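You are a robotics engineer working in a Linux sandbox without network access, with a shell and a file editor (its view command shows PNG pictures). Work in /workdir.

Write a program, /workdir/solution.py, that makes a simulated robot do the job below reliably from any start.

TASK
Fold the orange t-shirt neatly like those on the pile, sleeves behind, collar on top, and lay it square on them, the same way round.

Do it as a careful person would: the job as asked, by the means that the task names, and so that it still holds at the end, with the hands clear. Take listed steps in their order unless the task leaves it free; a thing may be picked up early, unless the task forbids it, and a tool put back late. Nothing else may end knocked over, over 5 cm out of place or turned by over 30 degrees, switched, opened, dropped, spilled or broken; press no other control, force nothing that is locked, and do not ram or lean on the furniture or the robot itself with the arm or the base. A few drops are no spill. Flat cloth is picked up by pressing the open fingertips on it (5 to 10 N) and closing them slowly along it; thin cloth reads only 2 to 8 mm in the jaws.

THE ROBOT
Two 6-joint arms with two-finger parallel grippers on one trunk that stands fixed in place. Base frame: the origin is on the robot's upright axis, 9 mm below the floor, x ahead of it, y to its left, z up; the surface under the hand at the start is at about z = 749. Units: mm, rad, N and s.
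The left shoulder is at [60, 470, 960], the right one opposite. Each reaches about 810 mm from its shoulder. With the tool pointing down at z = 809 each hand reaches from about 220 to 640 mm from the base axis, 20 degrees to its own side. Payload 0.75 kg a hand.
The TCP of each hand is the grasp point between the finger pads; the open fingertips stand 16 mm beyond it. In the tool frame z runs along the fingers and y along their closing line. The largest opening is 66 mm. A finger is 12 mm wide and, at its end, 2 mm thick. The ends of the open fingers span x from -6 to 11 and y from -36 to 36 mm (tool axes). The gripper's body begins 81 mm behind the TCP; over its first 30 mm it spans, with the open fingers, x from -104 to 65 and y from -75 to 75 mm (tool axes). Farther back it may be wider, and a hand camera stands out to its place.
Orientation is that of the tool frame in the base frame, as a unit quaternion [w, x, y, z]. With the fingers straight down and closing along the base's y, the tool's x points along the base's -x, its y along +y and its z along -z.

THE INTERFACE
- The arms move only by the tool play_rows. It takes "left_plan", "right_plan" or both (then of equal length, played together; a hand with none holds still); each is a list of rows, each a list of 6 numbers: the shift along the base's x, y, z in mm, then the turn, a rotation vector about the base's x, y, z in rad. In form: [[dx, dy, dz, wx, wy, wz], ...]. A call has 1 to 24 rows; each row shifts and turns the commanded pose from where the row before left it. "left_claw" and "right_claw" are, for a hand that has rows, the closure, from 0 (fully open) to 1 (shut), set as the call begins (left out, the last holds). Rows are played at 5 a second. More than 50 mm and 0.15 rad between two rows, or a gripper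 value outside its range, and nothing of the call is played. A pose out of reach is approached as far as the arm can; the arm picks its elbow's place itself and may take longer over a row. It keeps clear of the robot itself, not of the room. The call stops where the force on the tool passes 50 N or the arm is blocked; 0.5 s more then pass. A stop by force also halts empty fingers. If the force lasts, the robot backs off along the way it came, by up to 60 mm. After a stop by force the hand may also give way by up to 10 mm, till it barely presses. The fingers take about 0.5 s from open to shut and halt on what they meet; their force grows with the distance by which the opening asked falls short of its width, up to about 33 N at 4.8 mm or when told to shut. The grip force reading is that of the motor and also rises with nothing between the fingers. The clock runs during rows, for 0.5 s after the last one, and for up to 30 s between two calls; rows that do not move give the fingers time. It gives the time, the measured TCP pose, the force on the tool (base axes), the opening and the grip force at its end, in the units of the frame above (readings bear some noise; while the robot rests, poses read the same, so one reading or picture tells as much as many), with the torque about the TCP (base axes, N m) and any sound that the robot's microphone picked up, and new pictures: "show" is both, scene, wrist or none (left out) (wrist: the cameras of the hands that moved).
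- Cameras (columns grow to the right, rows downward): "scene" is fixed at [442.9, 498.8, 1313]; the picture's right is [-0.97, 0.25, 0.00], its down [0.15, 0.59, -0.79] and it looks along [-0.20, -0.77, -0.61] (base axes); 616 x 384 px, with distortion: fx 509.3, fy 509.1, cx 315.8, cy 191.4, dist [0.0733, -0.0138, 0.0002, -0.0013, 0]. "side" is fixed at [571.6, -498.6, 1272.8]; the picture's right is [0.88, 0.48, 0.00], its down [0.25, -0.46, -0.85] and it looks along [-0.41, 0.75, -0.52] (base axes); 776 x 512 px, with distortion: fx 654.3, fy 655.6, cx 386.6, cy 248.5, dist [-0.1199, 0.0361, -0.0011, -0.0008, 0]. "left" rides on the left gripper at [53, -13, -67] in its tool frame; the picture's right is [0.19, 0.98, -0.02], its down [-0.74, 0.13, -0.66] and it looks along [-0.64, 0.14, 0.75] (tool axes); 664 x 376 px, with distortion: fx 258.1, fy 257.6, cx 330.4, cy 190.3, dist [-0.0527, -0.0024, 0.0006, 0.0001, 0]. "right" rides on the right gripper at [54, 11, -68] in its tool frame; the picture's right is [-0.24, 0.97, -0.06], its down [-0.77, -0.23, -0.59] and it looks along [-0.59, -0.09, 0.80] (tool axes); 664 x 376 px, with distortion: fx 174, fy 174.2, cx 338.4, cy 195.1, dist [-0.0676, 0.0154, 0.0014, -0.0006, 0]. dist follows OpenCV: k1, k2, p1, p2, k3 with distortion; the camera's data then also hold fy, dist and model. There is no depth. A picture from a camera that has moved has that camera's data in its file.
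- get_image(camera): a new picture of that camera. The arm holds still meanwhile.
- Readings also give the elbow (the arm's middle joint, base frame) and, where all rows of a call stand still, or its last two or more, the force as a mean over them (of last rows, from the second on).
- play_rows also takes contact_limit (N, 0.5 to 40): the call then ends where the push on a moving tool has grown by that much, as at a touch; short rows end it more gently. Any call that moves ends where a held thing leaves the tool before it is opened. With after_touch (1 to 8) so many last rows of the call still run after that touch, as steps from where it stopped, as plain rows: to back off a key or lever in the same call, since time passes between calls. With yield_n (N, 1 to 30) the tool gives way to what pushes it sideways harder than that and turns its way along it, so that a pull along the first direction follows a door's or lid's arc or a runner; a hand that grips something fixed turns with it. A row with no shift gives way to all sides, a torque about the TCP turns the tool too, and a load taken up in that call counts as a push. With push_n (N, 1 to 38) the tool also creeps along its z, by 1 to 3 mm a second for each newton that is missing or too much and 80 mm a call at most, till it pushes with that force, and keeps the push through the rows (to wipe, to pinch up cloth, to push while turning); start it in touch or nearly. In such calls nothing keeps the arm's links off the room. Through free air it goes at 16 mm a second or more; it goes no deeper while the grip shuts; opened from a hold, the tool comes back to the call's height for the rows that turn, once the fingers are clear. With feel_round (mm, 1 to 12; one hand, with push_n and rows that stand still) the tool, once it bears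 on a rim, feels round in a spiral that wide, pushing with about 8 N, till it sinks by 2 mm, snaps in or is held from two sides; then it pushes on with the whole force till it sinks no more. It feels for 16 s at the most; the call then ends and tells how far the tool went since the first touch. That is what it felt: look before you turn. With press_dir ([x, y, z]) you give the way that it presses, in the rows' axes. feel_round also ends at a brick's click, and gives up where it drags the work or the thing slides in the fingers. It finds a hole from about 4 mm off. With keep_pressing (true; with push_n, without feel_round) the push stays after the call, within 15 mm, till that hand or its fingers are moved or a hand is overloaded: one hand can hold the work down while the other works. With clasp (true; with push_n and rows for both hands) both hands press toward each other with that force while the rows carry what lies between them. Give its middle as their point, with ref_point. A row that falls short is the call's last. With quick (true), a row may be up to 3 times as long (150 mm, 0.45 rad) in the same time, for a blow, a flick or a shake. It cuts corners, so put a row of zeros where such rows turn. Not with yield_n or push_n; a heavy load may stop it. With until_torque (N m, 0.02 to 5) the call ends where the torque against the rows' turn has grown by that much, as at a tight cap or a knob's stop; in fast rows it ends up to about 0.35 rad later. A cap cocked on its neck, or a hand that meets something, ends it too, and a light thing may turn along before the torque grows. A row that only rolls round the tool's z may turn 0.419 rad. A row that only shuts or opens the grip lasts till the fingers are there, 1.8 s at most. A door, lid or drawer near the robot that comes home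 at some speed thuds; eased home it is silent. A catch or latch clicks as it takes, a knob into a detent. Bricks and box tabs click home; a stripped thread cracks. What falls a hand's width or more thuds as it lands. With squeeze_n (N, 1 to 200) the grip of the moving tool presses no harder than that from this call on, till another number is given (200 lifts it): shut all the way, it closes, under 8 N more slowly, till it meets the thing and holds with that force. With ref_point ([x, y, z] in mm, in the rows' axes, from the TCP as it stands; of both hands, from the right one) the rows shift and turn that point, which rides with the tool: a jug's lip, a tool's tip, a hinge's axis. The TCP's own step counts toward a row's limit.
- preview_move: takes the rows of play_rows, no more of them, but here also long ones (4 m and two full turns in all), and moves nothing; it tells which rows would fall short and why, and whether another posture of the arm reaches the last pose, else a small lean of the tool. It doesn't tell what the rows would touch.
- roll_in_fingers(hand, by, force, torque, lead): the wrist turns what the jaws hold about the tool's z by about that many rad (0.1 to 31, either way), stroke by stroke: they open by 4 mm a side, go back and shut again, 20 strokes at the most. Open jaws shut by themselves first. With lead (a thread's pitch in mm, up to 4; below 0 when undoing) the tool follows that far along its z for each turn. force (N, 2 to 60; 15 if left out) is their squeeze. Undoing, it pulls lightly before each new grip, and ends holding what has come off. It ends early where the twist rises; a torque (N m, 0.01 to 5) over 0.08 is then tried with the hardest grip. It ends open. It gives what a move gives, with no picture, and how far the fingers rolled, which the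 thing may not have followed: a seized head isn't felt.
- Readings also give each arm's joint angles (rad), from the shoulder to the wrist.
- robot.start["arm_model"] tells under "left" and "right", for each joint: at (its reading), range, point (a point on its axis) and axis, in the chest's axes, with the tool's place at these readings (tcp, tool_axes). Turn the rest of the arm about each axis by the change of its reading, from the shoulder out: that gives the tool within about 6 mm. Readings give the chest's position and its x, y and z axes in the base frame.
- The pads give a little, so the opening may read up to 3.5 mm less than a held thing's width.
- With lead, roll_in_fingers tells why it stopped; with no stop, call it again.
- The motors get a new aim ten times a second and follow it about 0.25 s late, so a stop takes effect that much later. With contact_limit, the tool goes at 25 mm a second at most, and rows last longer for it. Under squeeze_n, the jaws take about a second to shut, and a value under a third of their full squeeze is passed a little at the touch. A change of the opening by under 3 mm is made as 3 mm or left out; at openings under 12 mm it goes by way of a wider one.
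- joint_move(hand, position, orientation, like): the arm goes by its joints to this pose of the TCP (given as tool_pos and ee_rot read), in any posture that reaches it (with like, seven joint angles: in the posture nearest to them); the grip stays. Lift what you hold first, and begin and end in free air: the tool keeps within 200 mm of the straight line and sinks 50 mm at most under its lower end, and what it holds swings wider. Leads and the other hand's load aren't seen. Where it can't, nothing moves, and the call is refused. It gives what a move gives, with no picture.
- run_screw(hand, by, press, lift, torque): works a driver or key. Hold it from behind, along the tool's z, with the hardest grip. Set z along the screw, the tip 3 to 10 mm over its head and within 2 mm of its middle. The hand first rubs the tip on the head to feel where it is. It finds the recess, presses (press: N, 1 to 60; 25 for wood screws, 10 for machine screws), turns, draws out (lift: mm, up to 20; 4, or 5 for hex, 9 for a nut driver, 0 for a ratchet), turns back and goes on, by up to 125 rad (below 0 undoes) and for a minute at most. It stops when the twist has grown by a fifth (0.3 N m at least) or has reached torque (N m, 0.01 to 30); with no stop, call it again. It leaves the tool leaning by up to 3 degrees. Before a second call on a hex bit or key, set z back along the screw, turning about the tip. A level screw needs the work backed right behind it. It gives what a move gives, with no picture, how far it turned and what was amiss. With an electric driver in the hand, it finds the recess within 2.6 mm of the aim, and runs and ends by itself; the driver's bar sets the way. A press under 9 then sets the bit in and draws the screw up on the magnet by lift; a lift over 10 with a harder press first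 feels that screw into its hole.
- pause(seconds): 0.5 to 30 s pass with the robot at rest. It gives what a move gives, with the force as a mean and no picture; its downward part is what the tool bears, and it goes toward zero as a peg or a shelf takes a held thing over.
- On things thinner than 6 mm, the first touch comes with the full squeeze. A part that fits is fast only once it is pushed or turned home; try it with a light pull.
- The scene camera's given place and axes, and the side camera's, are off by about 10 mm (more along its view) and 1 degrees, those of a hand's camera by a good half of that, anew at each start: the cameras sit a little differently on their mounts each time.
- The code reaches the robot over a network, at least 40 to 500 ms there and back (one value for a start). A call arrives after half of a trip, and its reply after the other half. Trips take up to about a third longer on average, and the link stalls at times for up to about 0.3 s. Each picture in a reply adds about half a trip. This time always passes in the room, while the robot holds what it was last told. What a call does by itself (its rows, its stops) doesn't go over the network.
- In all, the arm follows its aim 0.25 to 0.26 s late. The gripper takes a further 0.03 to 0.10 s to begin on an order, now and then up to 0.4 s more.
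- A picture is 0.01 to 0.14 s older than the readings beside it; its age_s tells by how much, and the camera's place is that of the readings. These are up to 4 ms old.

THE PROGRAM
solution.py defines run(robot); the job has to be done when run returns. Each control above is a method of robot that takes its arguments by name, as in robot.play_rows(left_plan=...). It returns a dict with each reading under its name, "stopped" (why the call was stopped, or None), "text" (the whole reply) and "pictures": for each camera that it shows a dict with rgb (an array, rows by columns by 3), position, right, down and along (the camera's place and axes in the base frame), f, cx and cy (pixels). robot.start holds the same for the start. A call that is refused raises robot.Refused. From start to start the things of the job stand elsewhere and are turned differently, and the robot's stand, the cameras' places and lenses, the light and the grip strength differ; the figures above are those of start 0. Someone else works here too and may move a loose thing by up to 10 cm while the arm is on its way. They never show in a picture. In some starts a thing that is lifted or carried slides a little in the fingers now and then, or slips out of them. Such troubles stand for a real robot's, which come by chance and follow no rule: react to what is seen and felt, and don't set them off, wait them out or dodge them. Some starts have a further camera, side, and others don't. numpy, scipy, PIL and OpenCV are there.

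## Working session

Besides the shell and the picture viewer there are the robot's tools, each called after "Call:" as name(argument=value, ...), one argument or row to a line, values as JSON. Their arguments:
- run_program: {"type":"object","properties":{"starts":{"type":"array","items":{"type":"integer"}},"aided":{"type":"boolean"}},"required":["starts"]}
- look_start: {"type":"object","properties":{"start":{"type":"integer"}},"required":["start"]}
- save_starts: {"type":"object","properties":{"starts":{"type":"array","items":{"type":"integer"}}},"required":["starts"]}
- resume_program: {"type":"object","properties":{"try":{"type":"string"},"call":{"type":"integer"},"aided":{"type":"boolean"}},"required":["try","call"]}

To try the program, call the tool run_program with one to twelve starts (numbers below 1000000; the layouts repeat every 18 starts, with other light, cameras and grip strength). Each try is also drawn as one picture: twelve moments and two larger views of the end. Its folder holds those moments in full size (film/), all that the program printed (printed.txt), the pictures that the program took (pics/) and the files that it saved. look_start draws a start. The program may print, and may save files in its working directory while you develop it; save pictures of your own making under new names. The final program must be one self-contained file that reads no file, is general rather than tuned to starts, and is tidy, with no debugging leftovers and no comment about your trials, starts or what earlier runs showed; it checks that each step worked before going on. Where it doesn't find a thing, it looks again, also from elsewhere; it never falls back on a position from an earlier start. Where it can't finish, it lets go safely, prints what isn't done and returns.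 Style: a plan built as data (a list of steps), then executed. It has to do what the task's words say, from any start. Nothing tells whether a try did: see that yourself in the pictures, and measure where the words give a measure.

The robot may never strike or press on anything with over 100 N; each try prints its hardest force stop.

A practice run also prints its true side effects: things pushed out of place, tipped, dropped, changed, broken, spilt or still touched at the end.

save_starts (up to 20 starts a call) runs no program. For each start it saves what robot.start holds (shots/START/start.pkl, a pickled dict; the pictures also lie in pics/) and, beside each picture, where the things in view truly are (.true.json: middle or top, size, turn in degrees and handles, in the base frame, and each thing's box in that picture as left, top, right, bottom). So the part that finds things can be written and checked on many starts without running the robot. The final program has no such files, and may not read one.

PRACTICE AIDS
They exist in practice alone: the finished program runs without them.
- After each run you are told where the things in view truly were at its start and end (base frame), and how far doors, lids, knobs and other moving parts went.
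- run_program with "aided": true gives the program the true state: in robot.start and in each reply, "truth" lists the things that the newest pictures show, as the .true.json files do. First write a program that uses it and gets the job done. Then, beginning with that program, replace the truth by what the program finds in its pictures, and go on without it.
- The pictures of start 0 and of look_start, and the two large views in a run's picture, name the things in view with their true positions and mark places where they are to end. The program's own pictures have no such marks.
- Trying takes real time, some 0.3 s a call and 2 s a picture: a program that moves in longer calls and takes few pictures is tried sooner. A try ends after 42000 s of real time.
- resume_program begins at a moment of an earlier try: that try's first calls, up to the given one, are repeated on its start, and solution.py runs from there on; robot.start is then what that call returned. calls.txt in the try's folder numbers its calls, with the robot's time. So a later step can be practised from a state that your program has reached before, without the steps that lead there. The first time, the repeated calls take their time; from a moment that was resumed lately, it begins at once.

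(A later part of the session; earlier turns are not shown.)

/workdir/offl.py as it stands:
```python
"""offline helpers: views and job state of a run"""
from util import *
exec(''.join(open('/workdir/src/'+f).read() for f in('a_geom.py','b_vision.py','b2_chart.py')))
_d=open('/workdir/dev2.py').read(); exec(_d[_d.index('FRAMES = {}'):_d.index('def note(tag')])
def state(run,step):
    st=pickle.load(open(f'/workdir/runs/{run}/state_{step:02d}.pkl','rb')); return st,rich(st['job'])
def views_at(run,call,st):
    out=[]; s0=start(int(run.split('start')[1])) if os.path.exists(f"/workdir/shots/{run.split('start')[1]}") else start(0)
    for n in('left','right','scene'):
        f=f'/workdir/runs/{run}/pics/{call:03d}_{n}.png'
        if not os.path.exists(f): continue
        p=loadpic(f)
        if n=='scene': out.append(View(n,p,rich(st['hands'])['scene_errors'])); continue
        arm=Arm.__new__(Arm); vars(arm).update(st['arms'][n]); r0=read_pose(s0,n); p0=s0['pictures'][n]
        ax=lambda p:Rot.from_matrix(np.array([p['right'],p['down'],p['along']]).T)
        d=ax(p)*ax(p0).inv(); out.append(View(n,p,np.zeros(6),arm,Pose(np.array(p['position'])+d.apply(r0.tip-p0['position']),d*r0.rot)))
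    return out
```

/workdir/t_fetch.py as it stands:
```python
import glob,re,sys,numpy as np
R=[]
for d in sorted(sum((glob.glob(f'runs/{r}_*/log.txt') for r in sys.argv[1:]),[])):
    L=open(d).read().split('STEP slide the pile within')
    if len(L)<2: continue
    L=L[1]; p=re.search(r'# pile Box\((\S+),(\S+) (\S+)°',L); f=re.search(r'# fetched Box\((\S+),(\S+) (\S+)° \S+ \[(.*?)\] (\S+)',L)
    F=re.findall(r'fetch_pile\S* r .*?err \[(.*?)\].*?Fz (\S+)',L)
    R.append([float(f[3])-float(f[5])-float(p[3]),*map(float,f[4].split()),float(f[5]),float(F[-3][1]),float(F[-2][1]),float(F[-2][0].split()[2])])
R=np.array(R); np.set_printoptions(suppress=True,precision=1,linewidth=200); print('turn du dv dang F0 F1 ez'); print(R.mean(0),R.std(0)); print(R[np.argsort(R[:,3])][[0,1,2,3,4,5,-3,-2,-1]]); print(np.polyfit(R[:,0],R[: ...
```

Call:
run_program(
  starts=[71,61,56,59,58,62,37,45,51,38,64,67],
  aided=true,
)

```text
start 71: the program ran to its end; ended at 238 s after 88 calls; force stops 0; side effects: none; picture: runs/051_start71/film.png
truly, at the start (base frame, mm): orange t-shirt middle [466.0, 27.0, 746.0], its own corners (two of the hem, then the upper outer ends) [[190.0, -47.0, 746.0], [308.0, 264.0, 746.0], [663.0, 222.0, 747.0], [484.0, -250.0, 747.0]], the middle of its top edge [655.0, -45.0, 746.0], 100% lying open; folded blue kids t-shirt middle [316.0, -423.0, 774.0]; folded teal kids t-shirt middle [311.0, -417.0, 754.0]
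truly, at the end (base frame, mm): orange t-shirt middle [300.0, -419.0, 795.0], its own corners (two of the hem, then the upper outer ends) [[394.0, -422.0, 795.0], [390.0, -442.0, 795.0], [275.0, -450.0, 791.0], [292.0, -375.0, 789.0]], the middle of its top edge [410.0, -431.0, 790.0], 27% lying open; folded blue kids t-shirt middle [317.0, -422.0, 773.0]; folded teal kids t-shirt middle [312.0, -418.0, 753.0]
The orange shirt lies folded on the pile.

start 61: the program ran to its end; ended at 279 s after 103 calls; force stops 0; side effects: none; picture: runs/051_start61/film.png
truly, at the start (base frame, mm): orange t-shirt middle [428.0, 58.0, 741.0], its own corners (two of the hem, then the upper outer ends) [[202.0, -117.0, 741.0], [190.0, 216.0, 741.0], [533.0, 314.0, 742.0], [551.0, -190.0, 742.0]], the middle of its top edge [630.0, 65.0, 741.0], 100% lying open; folded blue kids t-shirt middle [352.0, -408.0, 769.0]; folded teal kids t-shirt middle [345.0, -404.0, 749.0]
truly, at the end (base frame, mm): orange t-shirt middle [353.0, -412.0, 788.0], its own corners (two of the hem, then the upper outer ends) [[444.0, -378.0, 785.0], [444.0, -414.0, 787.0], [385.0, -501.0, 789.0], [292.0, -358.0, 790.0]], the middle of its top edge [455.0, -363.0, 779.0], 28% lying open; folded blue kids t-shirt middle [371.0, -401.0, 767.0]; folded teal kids t-shirt middle [369.0, -396.0, 748.0]; socket switch middle [766.0, -479.0, 1026.0], turned to -7.0 degrees (shut -7.0, open 7.0); second socket switch middle [760.0, -508.0, 1026.0], turned to 7.0 degrees (shut -7.0, open 7.0)
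truly, parts that move: socket switch turns from -7 (shut) to 7 (open) degrees: -7 at the start, -7 to -7 on the way, -7 at the end; second socket switch turns from -7 (shut) to 7 (open) degrees: 7 at the start, 7 to 7 on the way, 7 at the end
The orange shirt lies folded on the pile.

start 56: the program ran to its end; ended at 199 s after 82 calls; force stops 0; side effects: none; picture: runs/051_start56/film.png
truly, at the start (base frame, mm): orange t-shirt middle [434.0, 70.0, 735.0], its own corners (two of the hem, then the upper outer ends) [[217.0, -114.0, 735.0], [190.0, 218.0, 735.0], [528.0, 331.0, 736.0], [569.0, -172.0, 736.0]], the middle of its top edge [636.0, 87.0, 734.0], 100% lying open; folded blue kids t-shirt middle [395.0, -358.0, 763.0]; folded teal kids t-shirt middle [387.0, -355.0, 743.0]
truly, at the end (base frame, mm): orange t-shirt middle [389.0, -361.0, 783.0], its own corners (two of the hem, then the upper outer ends) [[478.0, -313.0, 783.0], [483.0, -345.0, 783.0], [401.0, -367.0, 772.0], [306.0, -303.0, 786.0]], the middle of its top edge [496.0, -318.0, 779.0], 27% lying open; folded blue kids t-shirt middle [409.0, -354.0, 761.0]; folded teal kids t-shirt middle [403.0, -352.0, 742.0]
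The orange shirt lies folded on the pile.

start 59: the program ran to its end; ended at 230 s after 85 calls; force stops 0; side effects: none; picture: runs/051_start59/film.png
truly, at the start (base frame, mm): orange t-shirt middle [462.0, 50.0, 746.0], its own corners (two of the hem, then the upper outer ends) [[243.0, -133.0, 745.0], [219.0, 199.0, 746.0], [558.0, 310.0, 746.0], [595.0, -193.0, 746.0]], the middle of its top edge [664.0, 65.0, 745.0], 100% lying open; folded blue kids t-shirt middle [351.0, -357.0, 774.0]; folded teal kids t-shirt middle [344.0, -352.0, 753.0]
truly, at the end (base frame, mm): orange t-shirt middle [354.0, -358.0, 794.0], its own corners (two of the hem, then the upper outer ends) [[451.0, -330.0, 796.0], [461.0, -365.0, 798.0], [363.0, -309.0, 798.0], [326.0, -312.0, 790.0]], the middle of its top edge [463.0, -342.0, 801.0], 28% lying open; folded blue kids t-shirt middle [369.0, -352.0, 772.0]; folded teal kids t-shirt middle [363.0, -348.0, 753.0]
The orange shirt lies folded on the pile.

start 58: the program ran to its end; ended at 204 s after 87 calls; force stops 0; side effects: none; picture: runs/051_start58/film.png
truly, at the start (base frame, mm): orange t-shirt middle [419.0, 124.0, 732.0], its own corners (two of the hem, then the upper outer ends) [[185.0, -38.0, 732.0], [190.0, 295.0, 732.0], [538.0, 375.0, 733.0], [530.0, -130.0, 733.0]], the middle of its top edge [622.0, 121.0, 732.0], 100% lying open
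truly, at the end (base frame, mm): orange t-shirt middle [504.0, -336.0, 781.0], its own corners (two of the hem, then the upper outer ends) [[597.0, -321.0, 780.0], [597.0, -349.0, 779.0], [512.0, -402.0, 777.0], [488.0, -302.0, 776.0]], the middle of its top edge [616.0, -314.0, 776.0], 28% lying open; folded blue kids t-shirt middle [517.0, -333.0, 758.0]; folded teal kids t-shirt middle [517.0, -327.0, 739.0]; socket switch middle [884.0, -356.0, 1017.0], turned to -7.0 degrees (shut -7.0, open 7.0); second socket switch middle [882.0, -385.0, 1017.0], turned to 7.0 degrees (shut -7.0, open 7.0)
truly, parts that move: socket switch turns from -7 (shut) to 7 (open) degrees: -7 at the start, -7 to -7 on the way, -7 at the end; second socket switch turns from -7 (shut) to 7 (open) degrees: 7 at the start, 7 to 7 on the way, 7 at the end
The orange shirt lies folded on the pile.

start 62: the program ran to its end; ended at 214 s after 87 calls; force stops 0; side effects: none; picture: runs/051_start62/film.png
truly, at the start (base frame, mm): orange t-shirt middle [502.0, 137.0, 736.0], its own corners (two of the hem, then the upper outer ends) [[286.0, -49.0, 736.0], [256.0, 282.0, 736.0], [594.0, 398.0, 737.0], [638.0, -104.0, 737.0]], the middle of its top edge [704.0, 155.0, 736.0], 100% lying open
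truly, at the end (base frame, mm): orange t-shirt middle [502.0, -343.0, 785.0], its own corners (two of the hem, then the upper outer ends) [[599.0, -325.0, 785.0], [593.0, -361.0, 784.0], [508.0, -396.0, 779.0], [463.0, -263.0, 788.0]], the middle of its top edge [615.0, -341.0, 779.0], 27% lying open; folded blue kids t-shirt middle [521.0, -341.0, 762.0]; folded teal kids t-shirt middle [518.0, -338.0, 743.0]
The orange shirt lies folded on the pile.

start 37: the program ran to its end; ended at 220 s after 86 calls; force stops 0; side effects: none; picture: runs/051_start37/film.png
truly, at the start (base frame, mm): orange t-shirt middle [454.0, 50.0, 741.0], its own corners (two of the hem, then the upper outer ends) [[183.0, -40.0, 740.0], [282.0, 278.0, 741.0], [639.0, 256.0, 741.0], [488.0, -225.0, 741.0]], the middle of its top edge [647.0, -11.0, 740.0], 100% lying open; folded blue kids t-shirt middle [322.0, -393.0, 769.0]; folded teal kids t-shirt middle [314.0, -390.0, 748.0]
truly, at the end (base frame, mm): orange t-shirt middle [308.0, -393.0, 789.0], its own corners (two of the hem, then the upper outer ends) [[385.0, -344.0, 789.0], [404.0, -386.0, 788.0], [326.0, -393.0, 774.0], [276.0, -379.0, 793.0]], the middle of its top edge [412.0, -344.0, 782.0], 29% lying open; folded blue kids t-shirt middle [327.0, -383.0, 767.0]; folded teal kids t-shirt middle [318.0, -383.0, 747.0]
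The orange shirt lies folded on the pile.

start 45: the program ran to its end; ended at 248 s after 85 calls; force stops 0; side effects: none; picture: runs/051_start45/film.png
truly, at the start (base frame, mm): orange t-shirt middle [458.0, 109.0, 745.0], its own corners (two of the hem, then the upper outer ends) [[212.0, -35.0, 745.0], [243.0, 297.0, 745.0], [596.0, 349.0, 746.0], [548.0, -153.0, 746.0]], the middle of its top edge [660.0, 90.0, 745.0], 100% lying open
truly, at the end (base frame, mm): orange t-shirt middle [519.0, -310.0, 792.0], its own corners (two of the hem, then the upper outer ends) [[620.0, -328.0, 795.0], [616.0, -352.0, 794.0], [551.0, -272.0, 796.0], [492.0, -258.0, 789.0]], the middle of its top edge [624.0, -341.0, 798.0], 27% lying open; folded blue kids t-shirt middle [538.0, -315.0, 771.0]; folded teal kids t-shirt middle [537.0, -309.0, 752.0]
The orange shirt lies folded on the pile.

start 51: the program ran to its end; ended at 214 s after 88 calls; force stops 0; side effects: none; picture: runs/051_start51/film.png
truly, at the start (base frame, mm): orange t-shirt middle [513.0, 162.0, 743.0], its own corners (two of the hem, then the upper outer ends) [[299.0, -28.0, 742.0], [265.0, 303.0, 743.0], [600.0, 425.0, 743.0], [653.0, -77.0, 743.0]], the middle of its top edge [714.0, 183.0, 742.0], 100% lying open; folded blue kids t-shirt middle [615.0, -296.0, 771.0]; folded teal kids t-shirt middle [606.0, -295.0, 750.0]
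truly, at the end (base frame, mm): orange t-shirt middle [597.0, -301.0, 792.0], its own corners (two of the hem, then the upper outer ends) [[657.0, -223.0, 792.0], [674.0, -251.0, 794.0], [612.0, -242.0, 801.0], [552.0, -277.0, 783.0]], the middle of its top edge [681.0, -229.0, 789.0], 27% lying open; folded blue kids t-shirt middle [607.0, -291.0, 769.0]; folded teal kids t-shirt middle [602.0, -289.0, 750.0]
The orange shirt lies folded on the pile.

start 38: the program ran to its end; ended at 226 s after 82 calls; force stops 0; side effects: none; picture: runs/051_start38/film.png
truly, at the start (base frame, mm): orange t-shirt middle [434.0, 70.0, 735.0], its own corners (two of the hem, then the upper outer ends) [[217.0, -114.0, 735.0], [190.0, 218.0, 735.0], [528.0, 331.0, 736.0], [569.0, -172.0, 736.0]], the middle of its top edge [636.0, 87.0, 734.0], 100% lying open; folded blue kids t-shirt middle [395.0, -358.0, 763.0]; folded teal kids t-shirt middle [387.0, -355.0, 743.0]
truly, at the end (base frame, mm): orange t-shirt middle [388.0, -364.0, 783.0], its own corners (two of the hem, then the upper outer ends) [[471.0, -305.0, 784.0], [482.0, -336.0, 785.0], [397.0, -306.0, 784.0], [362.0, -328.0, 776.0]], the middle of its top edge [491.0, -320.0, 786.0], 27% lying open; folded blue kids t-shirt middle [407.0, -357.0, 761.0]; folded teal kids t-shirt middle [401.0, -354.0, 742.0]
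truly, parts that move: socket switch turns from -7 (shut) to 7 (open) degrees: -7 at the start, -7 to -7 on the way, -7 at the end
The orange shirt lies folded on the pile.

start 64: the program ran to its end; ended at 306 s after 147 calls; force stops 0; side effects: none; picture: runs/051_start64/film.png
truly, at the start (base frame, mm): orange t-shirt middle [453.0, 52.0, 739.0], its own corners (two of the hem, then the upper outer ends) [[218.0, -110.0, 738.0], [224.0, 223.0, 739.0], [571.0, 302.0, 740.0], [563.0, -202.0, 739.0]], the middle of its top edge [655.0, 49.0, 738.0], 100% lying open; folded blue kids t-shirt middle [492.0, -397.0, 767.0]; folded teal kids t-shirt middle [485.0, -393.0, 746.0]
truly, at the end (base frame, mm): orange t-shirt middle [482.0, -400.0, 791.0], its own corners (two of the hem, then the upper outer ends) [[591.0, -380.0, 794.0], [571.0, -374.0, 786.0], [496.0, -345.0, 782.0], [430.0, -450.0, 792.0]], the middle of its top edge [575.0, -331.0, 796.0], 22% lying open; folded blue kids t-shirt middle [497.0, -400.0, 765.0]; folded teal kids t-shirt middle [493.0, -398.0, 746.0]
truly, parts that move: socket switch turns from -7 (shut) to 7 (open) degrees: -7 at the start, -7 to -7 on the way, -7 at the end; second socket switch turns from -7 (shut) to 7 (open) degrees: 7 at the start, 7 to 7 on the way, 7 at the end
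Could not fold the shirt in half on the pile: its size or edges are 29 mm off the pile's.
Not done: fold the shirt in half on the pile; pat the shirt flat.

start 67: the program ran to its end; ended at 238 s after 86 calls; force stops 0; side effects: none; picture: runs/051_start67/film.png
truly, at the start (base frame, mm): orange t-shirt middle [496.0, 137.0, 746.0], its own corners (two of the hem, then the upper outer ends) [[262.0, -26.0, 745.0], [267.0, 307.0, 746.0], [615.0, 388.0, 746.0], [606.0, -117.0, 746.0]], the middle of its top edge [699.0, 134.0, 745.0], 100% lying open; folded blue kids t-shirt middle [407.0, -284.0, 774.0]; folded teal kids t-shirt middle [400.0, -278.0, 753.0]
truly, at the end (base frame, mm): orange t-shirt middle [388.0, -286.0, 796.0], its own corners (two of the hem, then the upper outer ends) [[486.0, -273.0, 799.0], [477.0, -305.0, 800.0], [424.0, -243.0, 799.0], [361.0, -257.0, 791.0]], the middle of its top edge [499.0, -280.0, 800.0], 26% lying open; folded blue kids t-shirt middle [409.0, -287.0, 772.0]; folded teal kids t-shirt middle [403.0, -283.0, 753.0]
The orange shirt lies folded on the pile.
```

```bash
cd /workdir && ./rs 051 'lifted|stacked|TROUBLE|beyond|fetched' 200; python t_fetch.py 051; python t_clr.py 051 | tail -20
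```

```text
37 moved beyond 0.0 2.0 @15|moved beyond 20 3.0 @32|T short row 2: the arm would meet the robot's body; short by 12 mm and 0.052 rad @39|fetched (356,-97 36° 210x170) [-1.6 -2.9] -1.6 @62|lifted 25 -3
38 moved beyond -2.0 -1.0 @15|moved beyond 15 4.0 @31|fetched (353,-87 35° 204x163) [0.5 -2.2] -1.5 @58|lifted 6.0 -13 @65|stacked (353,-91 35° 212x179) [-2.5 -3.1] -0.2 7.9 @72
45 moved beyond -2.0 2.0 @15|moved beyond 8.0 4.0 @31|fetched (346,-95 37° 206x171) [-5.9 1.4] 0.6 @57|lifted 1.0 -7.2 @63|stacked (345,-97 36° 211x186) [-1.8 -0.6] -1.1 5.6 @70|T check @80
51 moved beyond -2.0 2.0 @16|moved beyond 14 4.0 @32|fetched (352,-94 37° 209x171) [-7.3 0.5] 0.6 @60|lifted -4.8 -0.2 @66|stacked (355,-93 36° 213x188) [3.2 -2. ] -1.3 5.2 @73|T check @83
56 moved beyond -3.0 2.0 @15|moved beyond 16 3.0 @32|fetched (356,-94 35° 208x172) [0.2 -4.5] -1.5 @59|lifted -4.0 -1.2 @65|stacked (356,-97 34° 209x184) [-1.5 -2.4] -0.8 3.9 @72
58 moved beyond -3.0 2.0 @15|T the cloth was moved @31|T check @36|moved beyond 4.0 4.0 @38|fetched (357,-97 39° 209x172) [-4.9 -4.7] 1.6 @64|lifted 6.0 -13 @70|stacked (358,-97 38° 210x189) [0.8 0. ]
59 moved beyond -1.0 0.0 @15|moved beyond 9.0 3.0 @34|fetched (352,-99 35° 211x171) [-2.5 -3.4] -1.9 @62|lifted -10 6.0 @68|stacked (357,-101 37° 211x188) [2.7 -4.8] 1.8 6.1 @75
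61 moved beyond 0.0 1.0 @15|moved beyond 18 3.0 @30|fetched (353,-95 35° 210x169) [-2. -1.9] -1.6 @57|lifted -5.0 0.0 @63|stacked (351,-101 38° 206x186) [-5.2 -4.3] 2.9 7.2 @70|T check @80|T the cloth
62 moved beyond -3.0 2.0 @16|moved beyond 12 2.0 @34|fetched (346,-84 34° 205x171) [-1.7 -4.2] -0.4 @64|lifted -8.0 3.6 @70|stacked (345,-85 35° 212x182) [-2. -0.4] 0.4 6.6 @77
64 moved beyond 2.0 2.0 @15|moved beyond 16 2.0 @35|T stopped in row 7 (right hand): the held thing left the tool @39|T check @44|moved beyond 2.0 4.0 @52|T short row 8: the arm would meet the robot's
67 moved beyond 0.0 1.0 @15|moved beyond 15 5.0 @34|fetched (362,-90 36° 204x172) [-1.7 -2.7] -0.8 @63|lifted -9.8 5.8 @69|stacked (366,-90 37° 207x179) [2.8 -2.2] 0.7 7.1 @76
71 moved beyond 0.0 1.0 @16|moved beyond 14 4.0 @35|fetched (349,-89 32° 210x169) [-2.3 -5.9] -2.5 @65|lifted -3.2 -2.2 @71|stacked (351,-88 31° 211x185) [2.9 -0.3] -1.4 3.7 @78
turn du dv dang F0 F1 ez
[28.3 -2.6 -3.2 -0.7  4.5  3.9 -2.3] [14.   2.2  2.5  1.2  0.8  1.4  0.9]
[[43.3 -2.3 -5.9 -2.5  4.2  2.9 -3.9]
 [32.4 -2.5 -3.4 -1.9  5.1  5.  -1.5]
 [25.9 -2.  -1.9 -1.6  5.3  4.5 -2.9]
 [17.5 -1.6 -2.9 -1.6  3.7  4.5 -2.5]
 [18.5  0.2 -4.5 -1.5  5.   6.2 -2.3]
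 [17.   0.5 -2.2 -1.5  3.4  4.4 -3.3]
 [53.6 -5.9  1.4  0.6  5.1  3.8 -2.1]
 [-1.  -7.3  0.5  0.6  4.9  2.  -1.5]
 [33.1 -4.9 -4.7  1.6  5.9  5.6 -2.4]]
[ 0.  -0.7]
seen-model hover-model hover-seen clearance
('near', 'left') [ 1.9  0.8 -1.1 13.3] [3.1 4.5 3.7 3.6] [-3.6 -9.  -5.8  7.5] [ 7.2  9.   5.5 18.3]
('near', 'right') [-7.1 -7.1  0.  12.9] [2.8 3.6 2.7 2.7] [-12.8 -14.   -5.5  10.2] [-3.1 -3.   2.7 18.7]
('far', 'left') [ 4.2 11.8  7.6  1.2] [11.6 14.4  7.   6.7] [-33.4 -32.   -2.2  -8.4] [13.  24.  19.7 12.6]
('far', 'right') [2.7 7.2 4.4 7.8] [2.7 3.7 3.6 3.4] [-3.5  0.  -0.5  0.8] [ 7.9 14.  11.9 13.5]
fold: near nape, near hem, far nape, far hem, tips [80.1 94.9 70.2 93.9 42.3 85.4] [ 4.5  3.7 15.7  5.  18.8 19.8]
('near', 'left') slope [0.26, 76.65] r 0.21 tip r 0.45
('near', 'right') slope [-0.24, 98.01] r -0.18 tip r 0.41
('far', 'left') slope [-0.8, 71.15] r -0.34 tip r 0.28
('far', 'right') slope [-0.75, 99.66] r -0.50 tip r -0.11
```

```bash
cd /workdir && python fin.py 051
```

```text
37 202 x 184 out 13
38 204 x 177 out 3
45 207 x 183 out 5
51 214 x 187 out 2
56 205 x 177 out 5
58 211 x 184 out 2
59 204 x 182 out 3
61 196 x 188 out 8
62 214 x 180 out 2
64 209 x 151 out 5
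67 215 x 189 out 7
71 234 x 193 out 6
```

View /workdir/v/m.png

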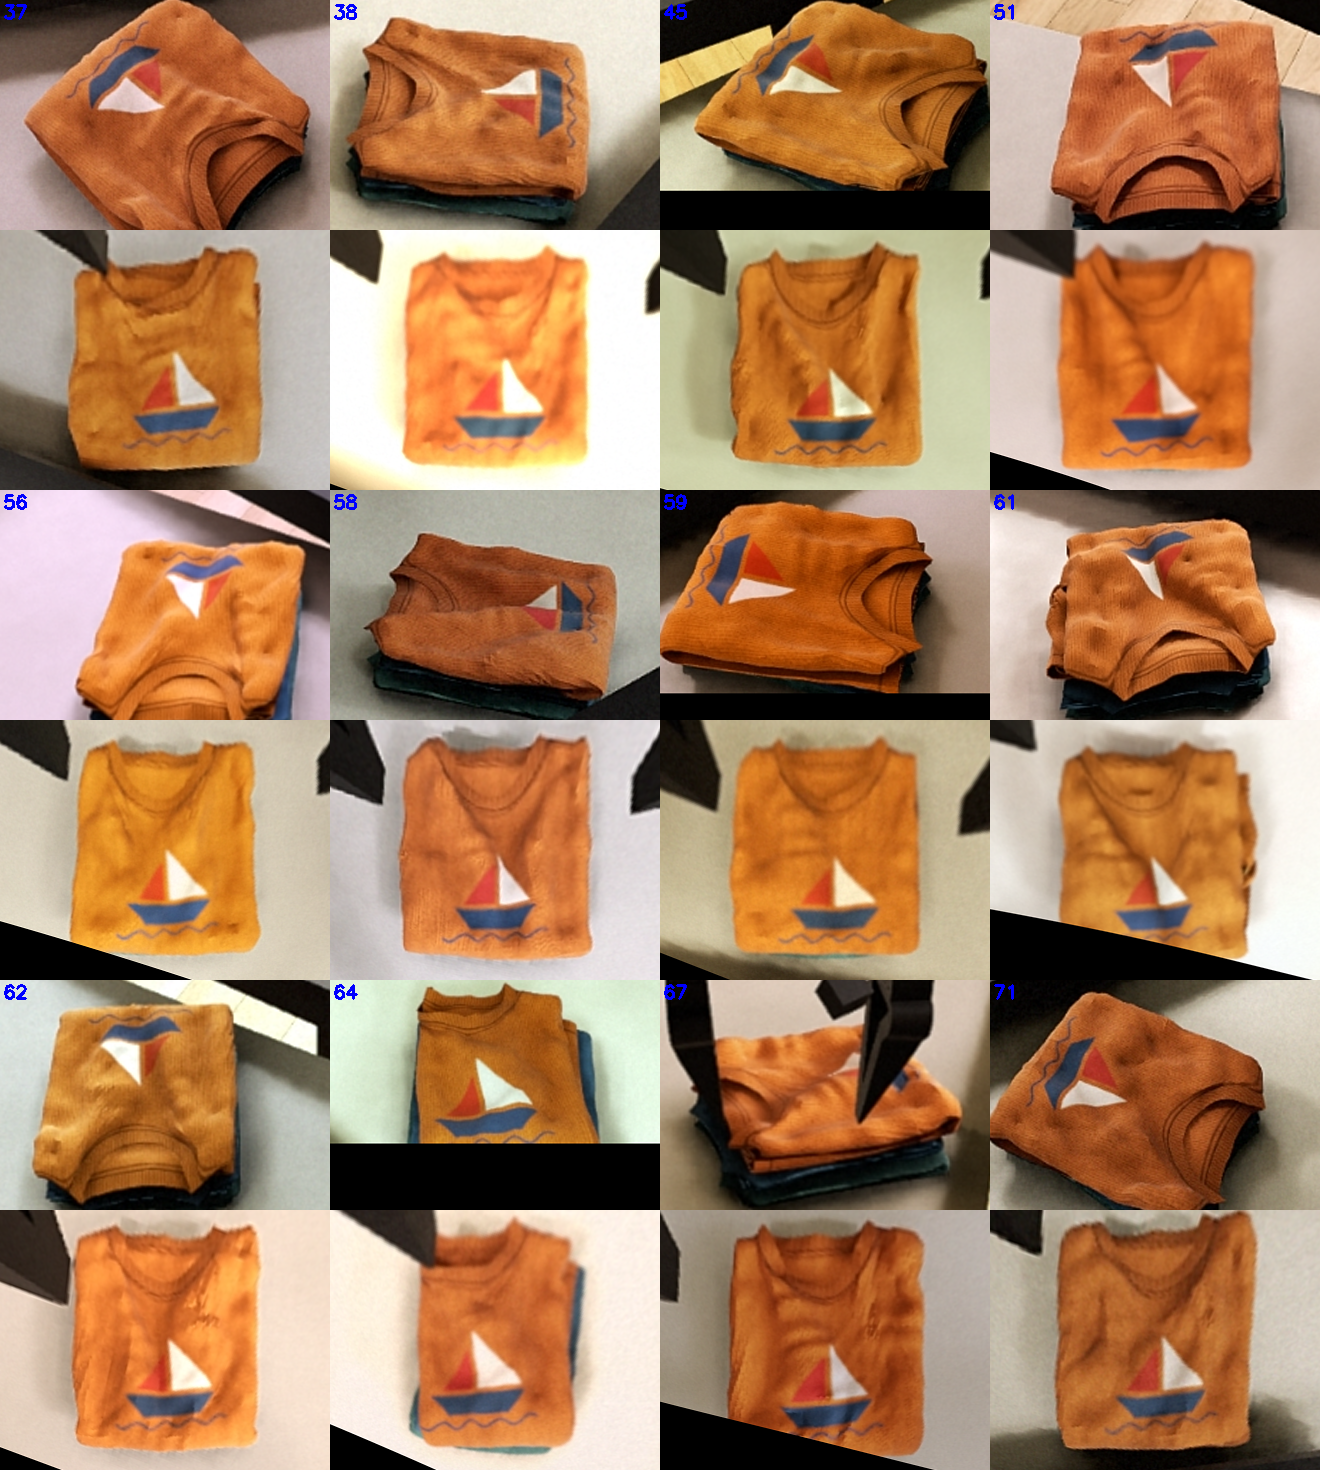

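```bash
cd /workdir && grep -E '^#|TRUE' runs/051_start64/log.txt | cut -c1-260 | head -90
```

```text
# VAR {'layout': 10}
# STEP measure the shirt @0 t0
# cal [217.5  54.7] -0.9 739.3 [100.6 100.1] [0.3 0.3 0.4 0.5 0.4 0.5 0.4 0.7 0.8 0.7 1.5 1.3 0.7 0.7 0.4] @7 t19
   TRUE orange t-shi {centre: [453,52,739],corners: [[218,-110,738],[563,-202,739],[571,302,740],[224,223,739]],top_z: 744,own_corners: [[218,-110,738],[224,223,739],[571,302,740],[563,-202,739]],lies_open: 1,neck: [655,49,738]}
# STEP measure the pile @7 t19
# pile Box(487,-394 15.3° 207x173) 5.5 2.2 @9 t27
   TRUE orange t-shi {centre: [453,52,739],corners: [[218,-110,738],[563,-202,739],[571,302,740],[224,223,739]],top_z: 744,own_corners: [[218,-110,738],[224,223,739],[571,302,740],[563,-202,739]],lies_open: 1,neck: [655,49,738]}
   TRUE folded blue  {centre: [492,-397,767],corners: [[400,-495,769],[602,-464,772],[554,-284,774],[365,-360,770]],top_z: 777}
   TRUE folded teal  {centre: [485,-393,746],corners: [[389,-487,749],[591,-465,753],[552,-284,754],[359,-350,750]],top_z: 757}
# STEP turn the shirt crosswise @9 t27
# moved? 0.0 1.0 @10 t31
# shirt [ 499.6 -111.6] 87.2 [1000. 1000.] 5.3 @14 t42
   TRUE orange t-shi {centre: [515,121,739],corners: [[339,-96,739],[669,-120,738],[769,222,740],[271,247,740]],top_z: 745,own_corners: [[669,-120,738],[339,-96,739],[271,247,740],[769,222,740]],lies_open: 1,neck: [524,321,738]}
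# STEP fold in the near side @14 t42
# moved? 0.1 0.0 @15 t45
# moved beyond 2.0 2.0 @15 t45
# shirt [ 471.2 -115. ] 86.5 [63.8 72.1] 3.3 @27 t62
   TRUE orange t-shi {centre: [532,116,741],corners: [[411,-106,750],[648,-121,738],[751,215,740],[427,320,747]],top_z: 760,own_corners: [[648,-121,738],[490,-98,756],[572,217,760],[751,215,740]],lies_open: 0.76,neck: [504,318,738]}
# STEP draw the shirt nearer @27 t62
# moved? 0.0 0.0 @28 t65
# shirt [ 349.6 -133.9] 90.5 [72.3 73.5] 2.8 @34 t75
   TRUE orange t-shi {centre: [391,99,741],corners: [[277,-130,748],[521,-132,738],[603,212,740],[273,297,746]],top_z: 759,own_corners: [[521,-132,738],[357,-121,754],[425,205,759],[603,212,740]],lies_open: 0.76,neck: [351,300,738]}
# STEP fold in the far side @34 t75
# moved? 0.3 1.6 @35 t78
# moved beyond 16.0 2.0 @35 t78
# TROUBLE stopped in row 7 (right hand): the held thing left the tool; the commanded pose is now the measured one @39 t85
# strip Box(413,82 88.3° 420x236) [np.float64(230.0), np.float64(232.0), np.float64(234.0), np.float64(255.0), np.float64(253.0)] @44 t92
   TRUE orange t-shi {centre: [409,97,742],corners: [[294,-128,748],[535,-131,738],[552,246,743],[301,298,744]],top_z: 761,own_corners: [[535,-131,738],[373,-119,755],[448,202,759],[498,199,758]],lies_open: 0.7,neck: [381,297,738]}
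# shirt [ 362.9 -135.7] 93.8 [70.5 36.1] 5.3 @44 t92
   TRUE orange t-shi {centre: [409,97,742],corners: [[294,-128,748],[535,-131,738],[552,246,743],[301,298,744]],top_z: 761,own_corners: [[535,-131,738],[373,-119,755],[448,202,759],[498,199,758]],lies_open: 0.7,neck: [381,297,738]}
# TROUBLE check @44 t92
# STEP draw the shirt nearer @44 t92
# moved? 0.8 0.0 @45 t95
# shirt [ 347.1 -131.7] 89.6 [77.2 51.1] 5.7 @51 t104
   TRUE orange t-shi {centre: [400,99,742],corners: [[268,-119,746],[514,-139,738],[552,240,743],[300,304,742]],top_z: 762,own_corners: [[514,-139,738],[348,-117,754],[443,204,759],[496,196,759]],lies_open: 0.7,neck: [382,300,738]}
# STEP fold in the far side @51 t104
# moved? 0.0 0.4 @52 t107
# moved beyond 2.0 4.0 @52 t107
# TROUBLE short row 8: the arm would meet the robot's body; short by 5.0 mm and 0.017 rad @59 t117
# TROUBLE short row 1: the arm would meet the robot's body; short by 17.0 mm and 0.052 rad @61 t119
# TROUBLE short row 1: the arm would meet the robot's body; short by 12.0 mm and 0.035 rad @62 t120
# strip Box(355,82 90.9° 429x134) [np.float64(139.0), np.float64(128.0), np.float64(120.0), np.float64(166.0), np.float64(120.0)] @63 t122
   TRUE orange t-shi {centre: [355,98,747],corners: [[281,-117,745],[425,-134,749],[421,296,749],[320,305,742]],top_z: 773,own_corners: [[343,-139,758],[359,-117,749],[384,206,745],[249,188,740]],lies_open: 0.41,neck: [401,297,738]}
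# STEP turn the collar toward the robot @63 t122
# moved? 0.0 1.3 @64 t126
# strip Box(473,49 163.3° 432x128) [np.float64(128.0), np.float64(120.0), np.float64(115.0), np.float64(173.0), np.float64(111.0)] @71 t139
   TRUE orange t-shi {centre: [462,56,746],corners: [[646,-79,745],[705,52,750],[292,180,749],[252,87,743]],top_z: 767,own_corners: [[683,-34,757],[669,-3,748],[368,117,746],[334,-31,743]],lies_open: 0.43,neck: [285,162,738]}
# STEP make room for the pile @71 t139
# moved? 0.0 4.6 @72 t142
# strip Box(631,122 -142.8° 428x128) [np.float64(126.0), np.float64(121.0), np.float64(112.0), np.float64(173.0), np.float64(111.0)] @79 t154
   TRUE orange t-shi {centre: [625,116,745],corners: [[484,-36,742],[839,171,743],[777,305,748],[427,46,750]],top_z: 765,own_corners: [[826,234,758],[797,240,747],[521,77,745],[632,-35,744]],lies_open: 0.43,neck: [438,31,738]}
# STEP slide the pile within reach of both hands @79 t154
# pile Box(487,-393 15.1° 203x171) 5.4 2.2 @81 t159
   TRUE orange t-shi {centre: [625,116,745],corners: [[484,-36,742],[839,171,743],[777,305,748],[427,46,750]],top_z: 765,own_corners: [[826,234,758],[797,240,747],[521,77,745],[632,-35,744]],lies_open: 0.43,neck: [438,31,738]}
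   TRUE folded blue  {centre: [492,-397,767],corners: [[400,-495,769],[602,-464,772],[554,-284,774],[365,-360,770]],top_z: 777}
   TRUE folded teal  {centre: [485,-393,746],corners: [[389,-487,749],[591,-465,753],[552,-284,754],[359,-350,750]],top_z: 757}
# moved? 0.0 0.0 @82 t162
# fetched Box(362,-93 37.3° 205x167) [-2.  -8.3] 0.1 @86 t171
   TRUE orange t-shi {centre: [625,116,745],corners: [[481,-33,742],[839,171,743],[777,305,748],[427,48,748]],top_z: 765,own_corners: [[826,234,758],[797,240,747],[521,77,745],[632,-35,744]],lies_open: 0.43,neck: [439,33,738]}
   TRUE folded blue  {centre: [371,-89,766],corners: [[324,-213,769],[495,-113,773],[389,36,757],[240,-103,763]],top_z: 778}
   TRUE folded teal  {centre: [365,-91,746],corners: [[312,-215,749],[489,-120,753],[392,36,737],[232,-100,750]],top_z: 757}
# STEP fold the shirt in half on the pile @86 t171
# moved? 0.0 1.8 @87 t177
# TROUBLE the fingers closed on nothing @90 t181
# strip Box(629,125 -145.2° 424x125) [np.float64(126.0), np.float64(118.0), np.float64(114.0), np.float64(170.0), np.float64(101.0)] @96 t194
   TRUE orange t-shi {centre: [619,118,745],corners: [[468,-21,741],[837,172,744],[772,304,748],[424,74,743]],top_z: 762,own_corners: [[823,235,757],[794,239,747],[519,84,746],[612,-36,745]],lies_open: 0.43,neck: [433,47,738]}
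# TROUBLE check @96 t194
# STEP make room for the pile @96 t194
# moved? 0.5 5.7 @97 t198
# strip Box(635,124 -141.2° 427x128) [np.float64(128.0), np.float64(119.0), np.float64(113.0), np.float64(173.0), np.float64(108.0)] @104 t209
   TRUE orange t-shi {centre: [629,119,745],corners: [[487,-34,741],[844,187,743],[769,316,748],[435,57,746]],top_z: 762,own_corners: [[824,250,758],[796,252,747],[530,77,746],[636,-34,744]],lies_open: 0.43,neck: [446,33,738]}
# STEP slide the pile within reach of both hands @104 t209
# fetched Box(362,-93 37.1° 207x167) [-5.2  1.8] -1.7 @105 t211
   TRUE orange t-shi {centre: [629,119,745],corners: [[487,-34,741],[844,187,743],[769,316,748],[435,57,746]],top_z: 762,own_corners: [[824,250,758],[796,252,747],[530,77,746],[636,-34,744]],lies_open: 0.43,neck: [446,33,738]}
   TRUE folded blue  {centre: [371,-89,766],corners: [[324,-213,769],[496,-113,773],[424,30,773],[240,-103,763]],top_z: 778}
   TRUE folded teal  {centre: [365,-91,746],corners: [[312,-215,749],[489,-120,753],[391,36,737],[232,-100,750]],top_z: 757}
# STEP fold the shirt in half on the pile @105 t211
# moved? 0.0 1.5 @106 t217
# TROUBLE the fingers closed on nothing @110 t222
# strip Box(633,132 -143.8° 424x125) [np.float64(128.0), np.float64(118.0), np.float64(114.0), np.float64(165.0), np.float64(110.0)] @116 t235
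   TRUE orange t-shi {centre: [622,123,745],corners: [[472,-21,742],[842,186,743],[768,315,748],[423,53,743]],top_z: 762,own_corners: [[823,248,757],[794,251,747],[523,87,746],[614,-31,745]],lies_open: 0.43,neck: [437,50,738]}
# TROUBLE check @116 t235
# STEP make room for the pile @116 t235
# moved? 0.4 5.4 @117 t239
# strip Box(633,125 -141.4° 432x127) [np.float64(128.0), np.float64(120.0), np.float64(115.0), np.float64(170.0), np.float64(110.0)] @123 t249
   TRUE orange t-shi {centre: [628,121,745],corners: [[484,-32,741],[845,192,743],[766,319,747],[433,39,743]],top_z: 761,own_corners: [[822,255,758],[794,256,747],[530,79,746],[630,-32,744]],lies_open: 0.44,neck: [445,38,738]}
# STEP slide the pile within reach of both hands @123 t249
# fetched Box(363,-93 36.9° 206x166) [-7.  -1.5] -1.8 @124 t252
   TRUE orange t-shi {centre: [628,121,745],corners: [[484,-32,741],[845,192,743],[766,319,747],[433,39,743]],top_z: 761,own_corners: [[822,255,758],[794,256,747],[530,79,746],[630,-32,744]],lies_open: 0.44,neck: [445,38,738]}
   TRUE folded blue  {centre: [371,-89,766],corners: [[324,-213,769],[496,-113,773],[424,30,773],[240,-103,763]],top_z: 778}
```

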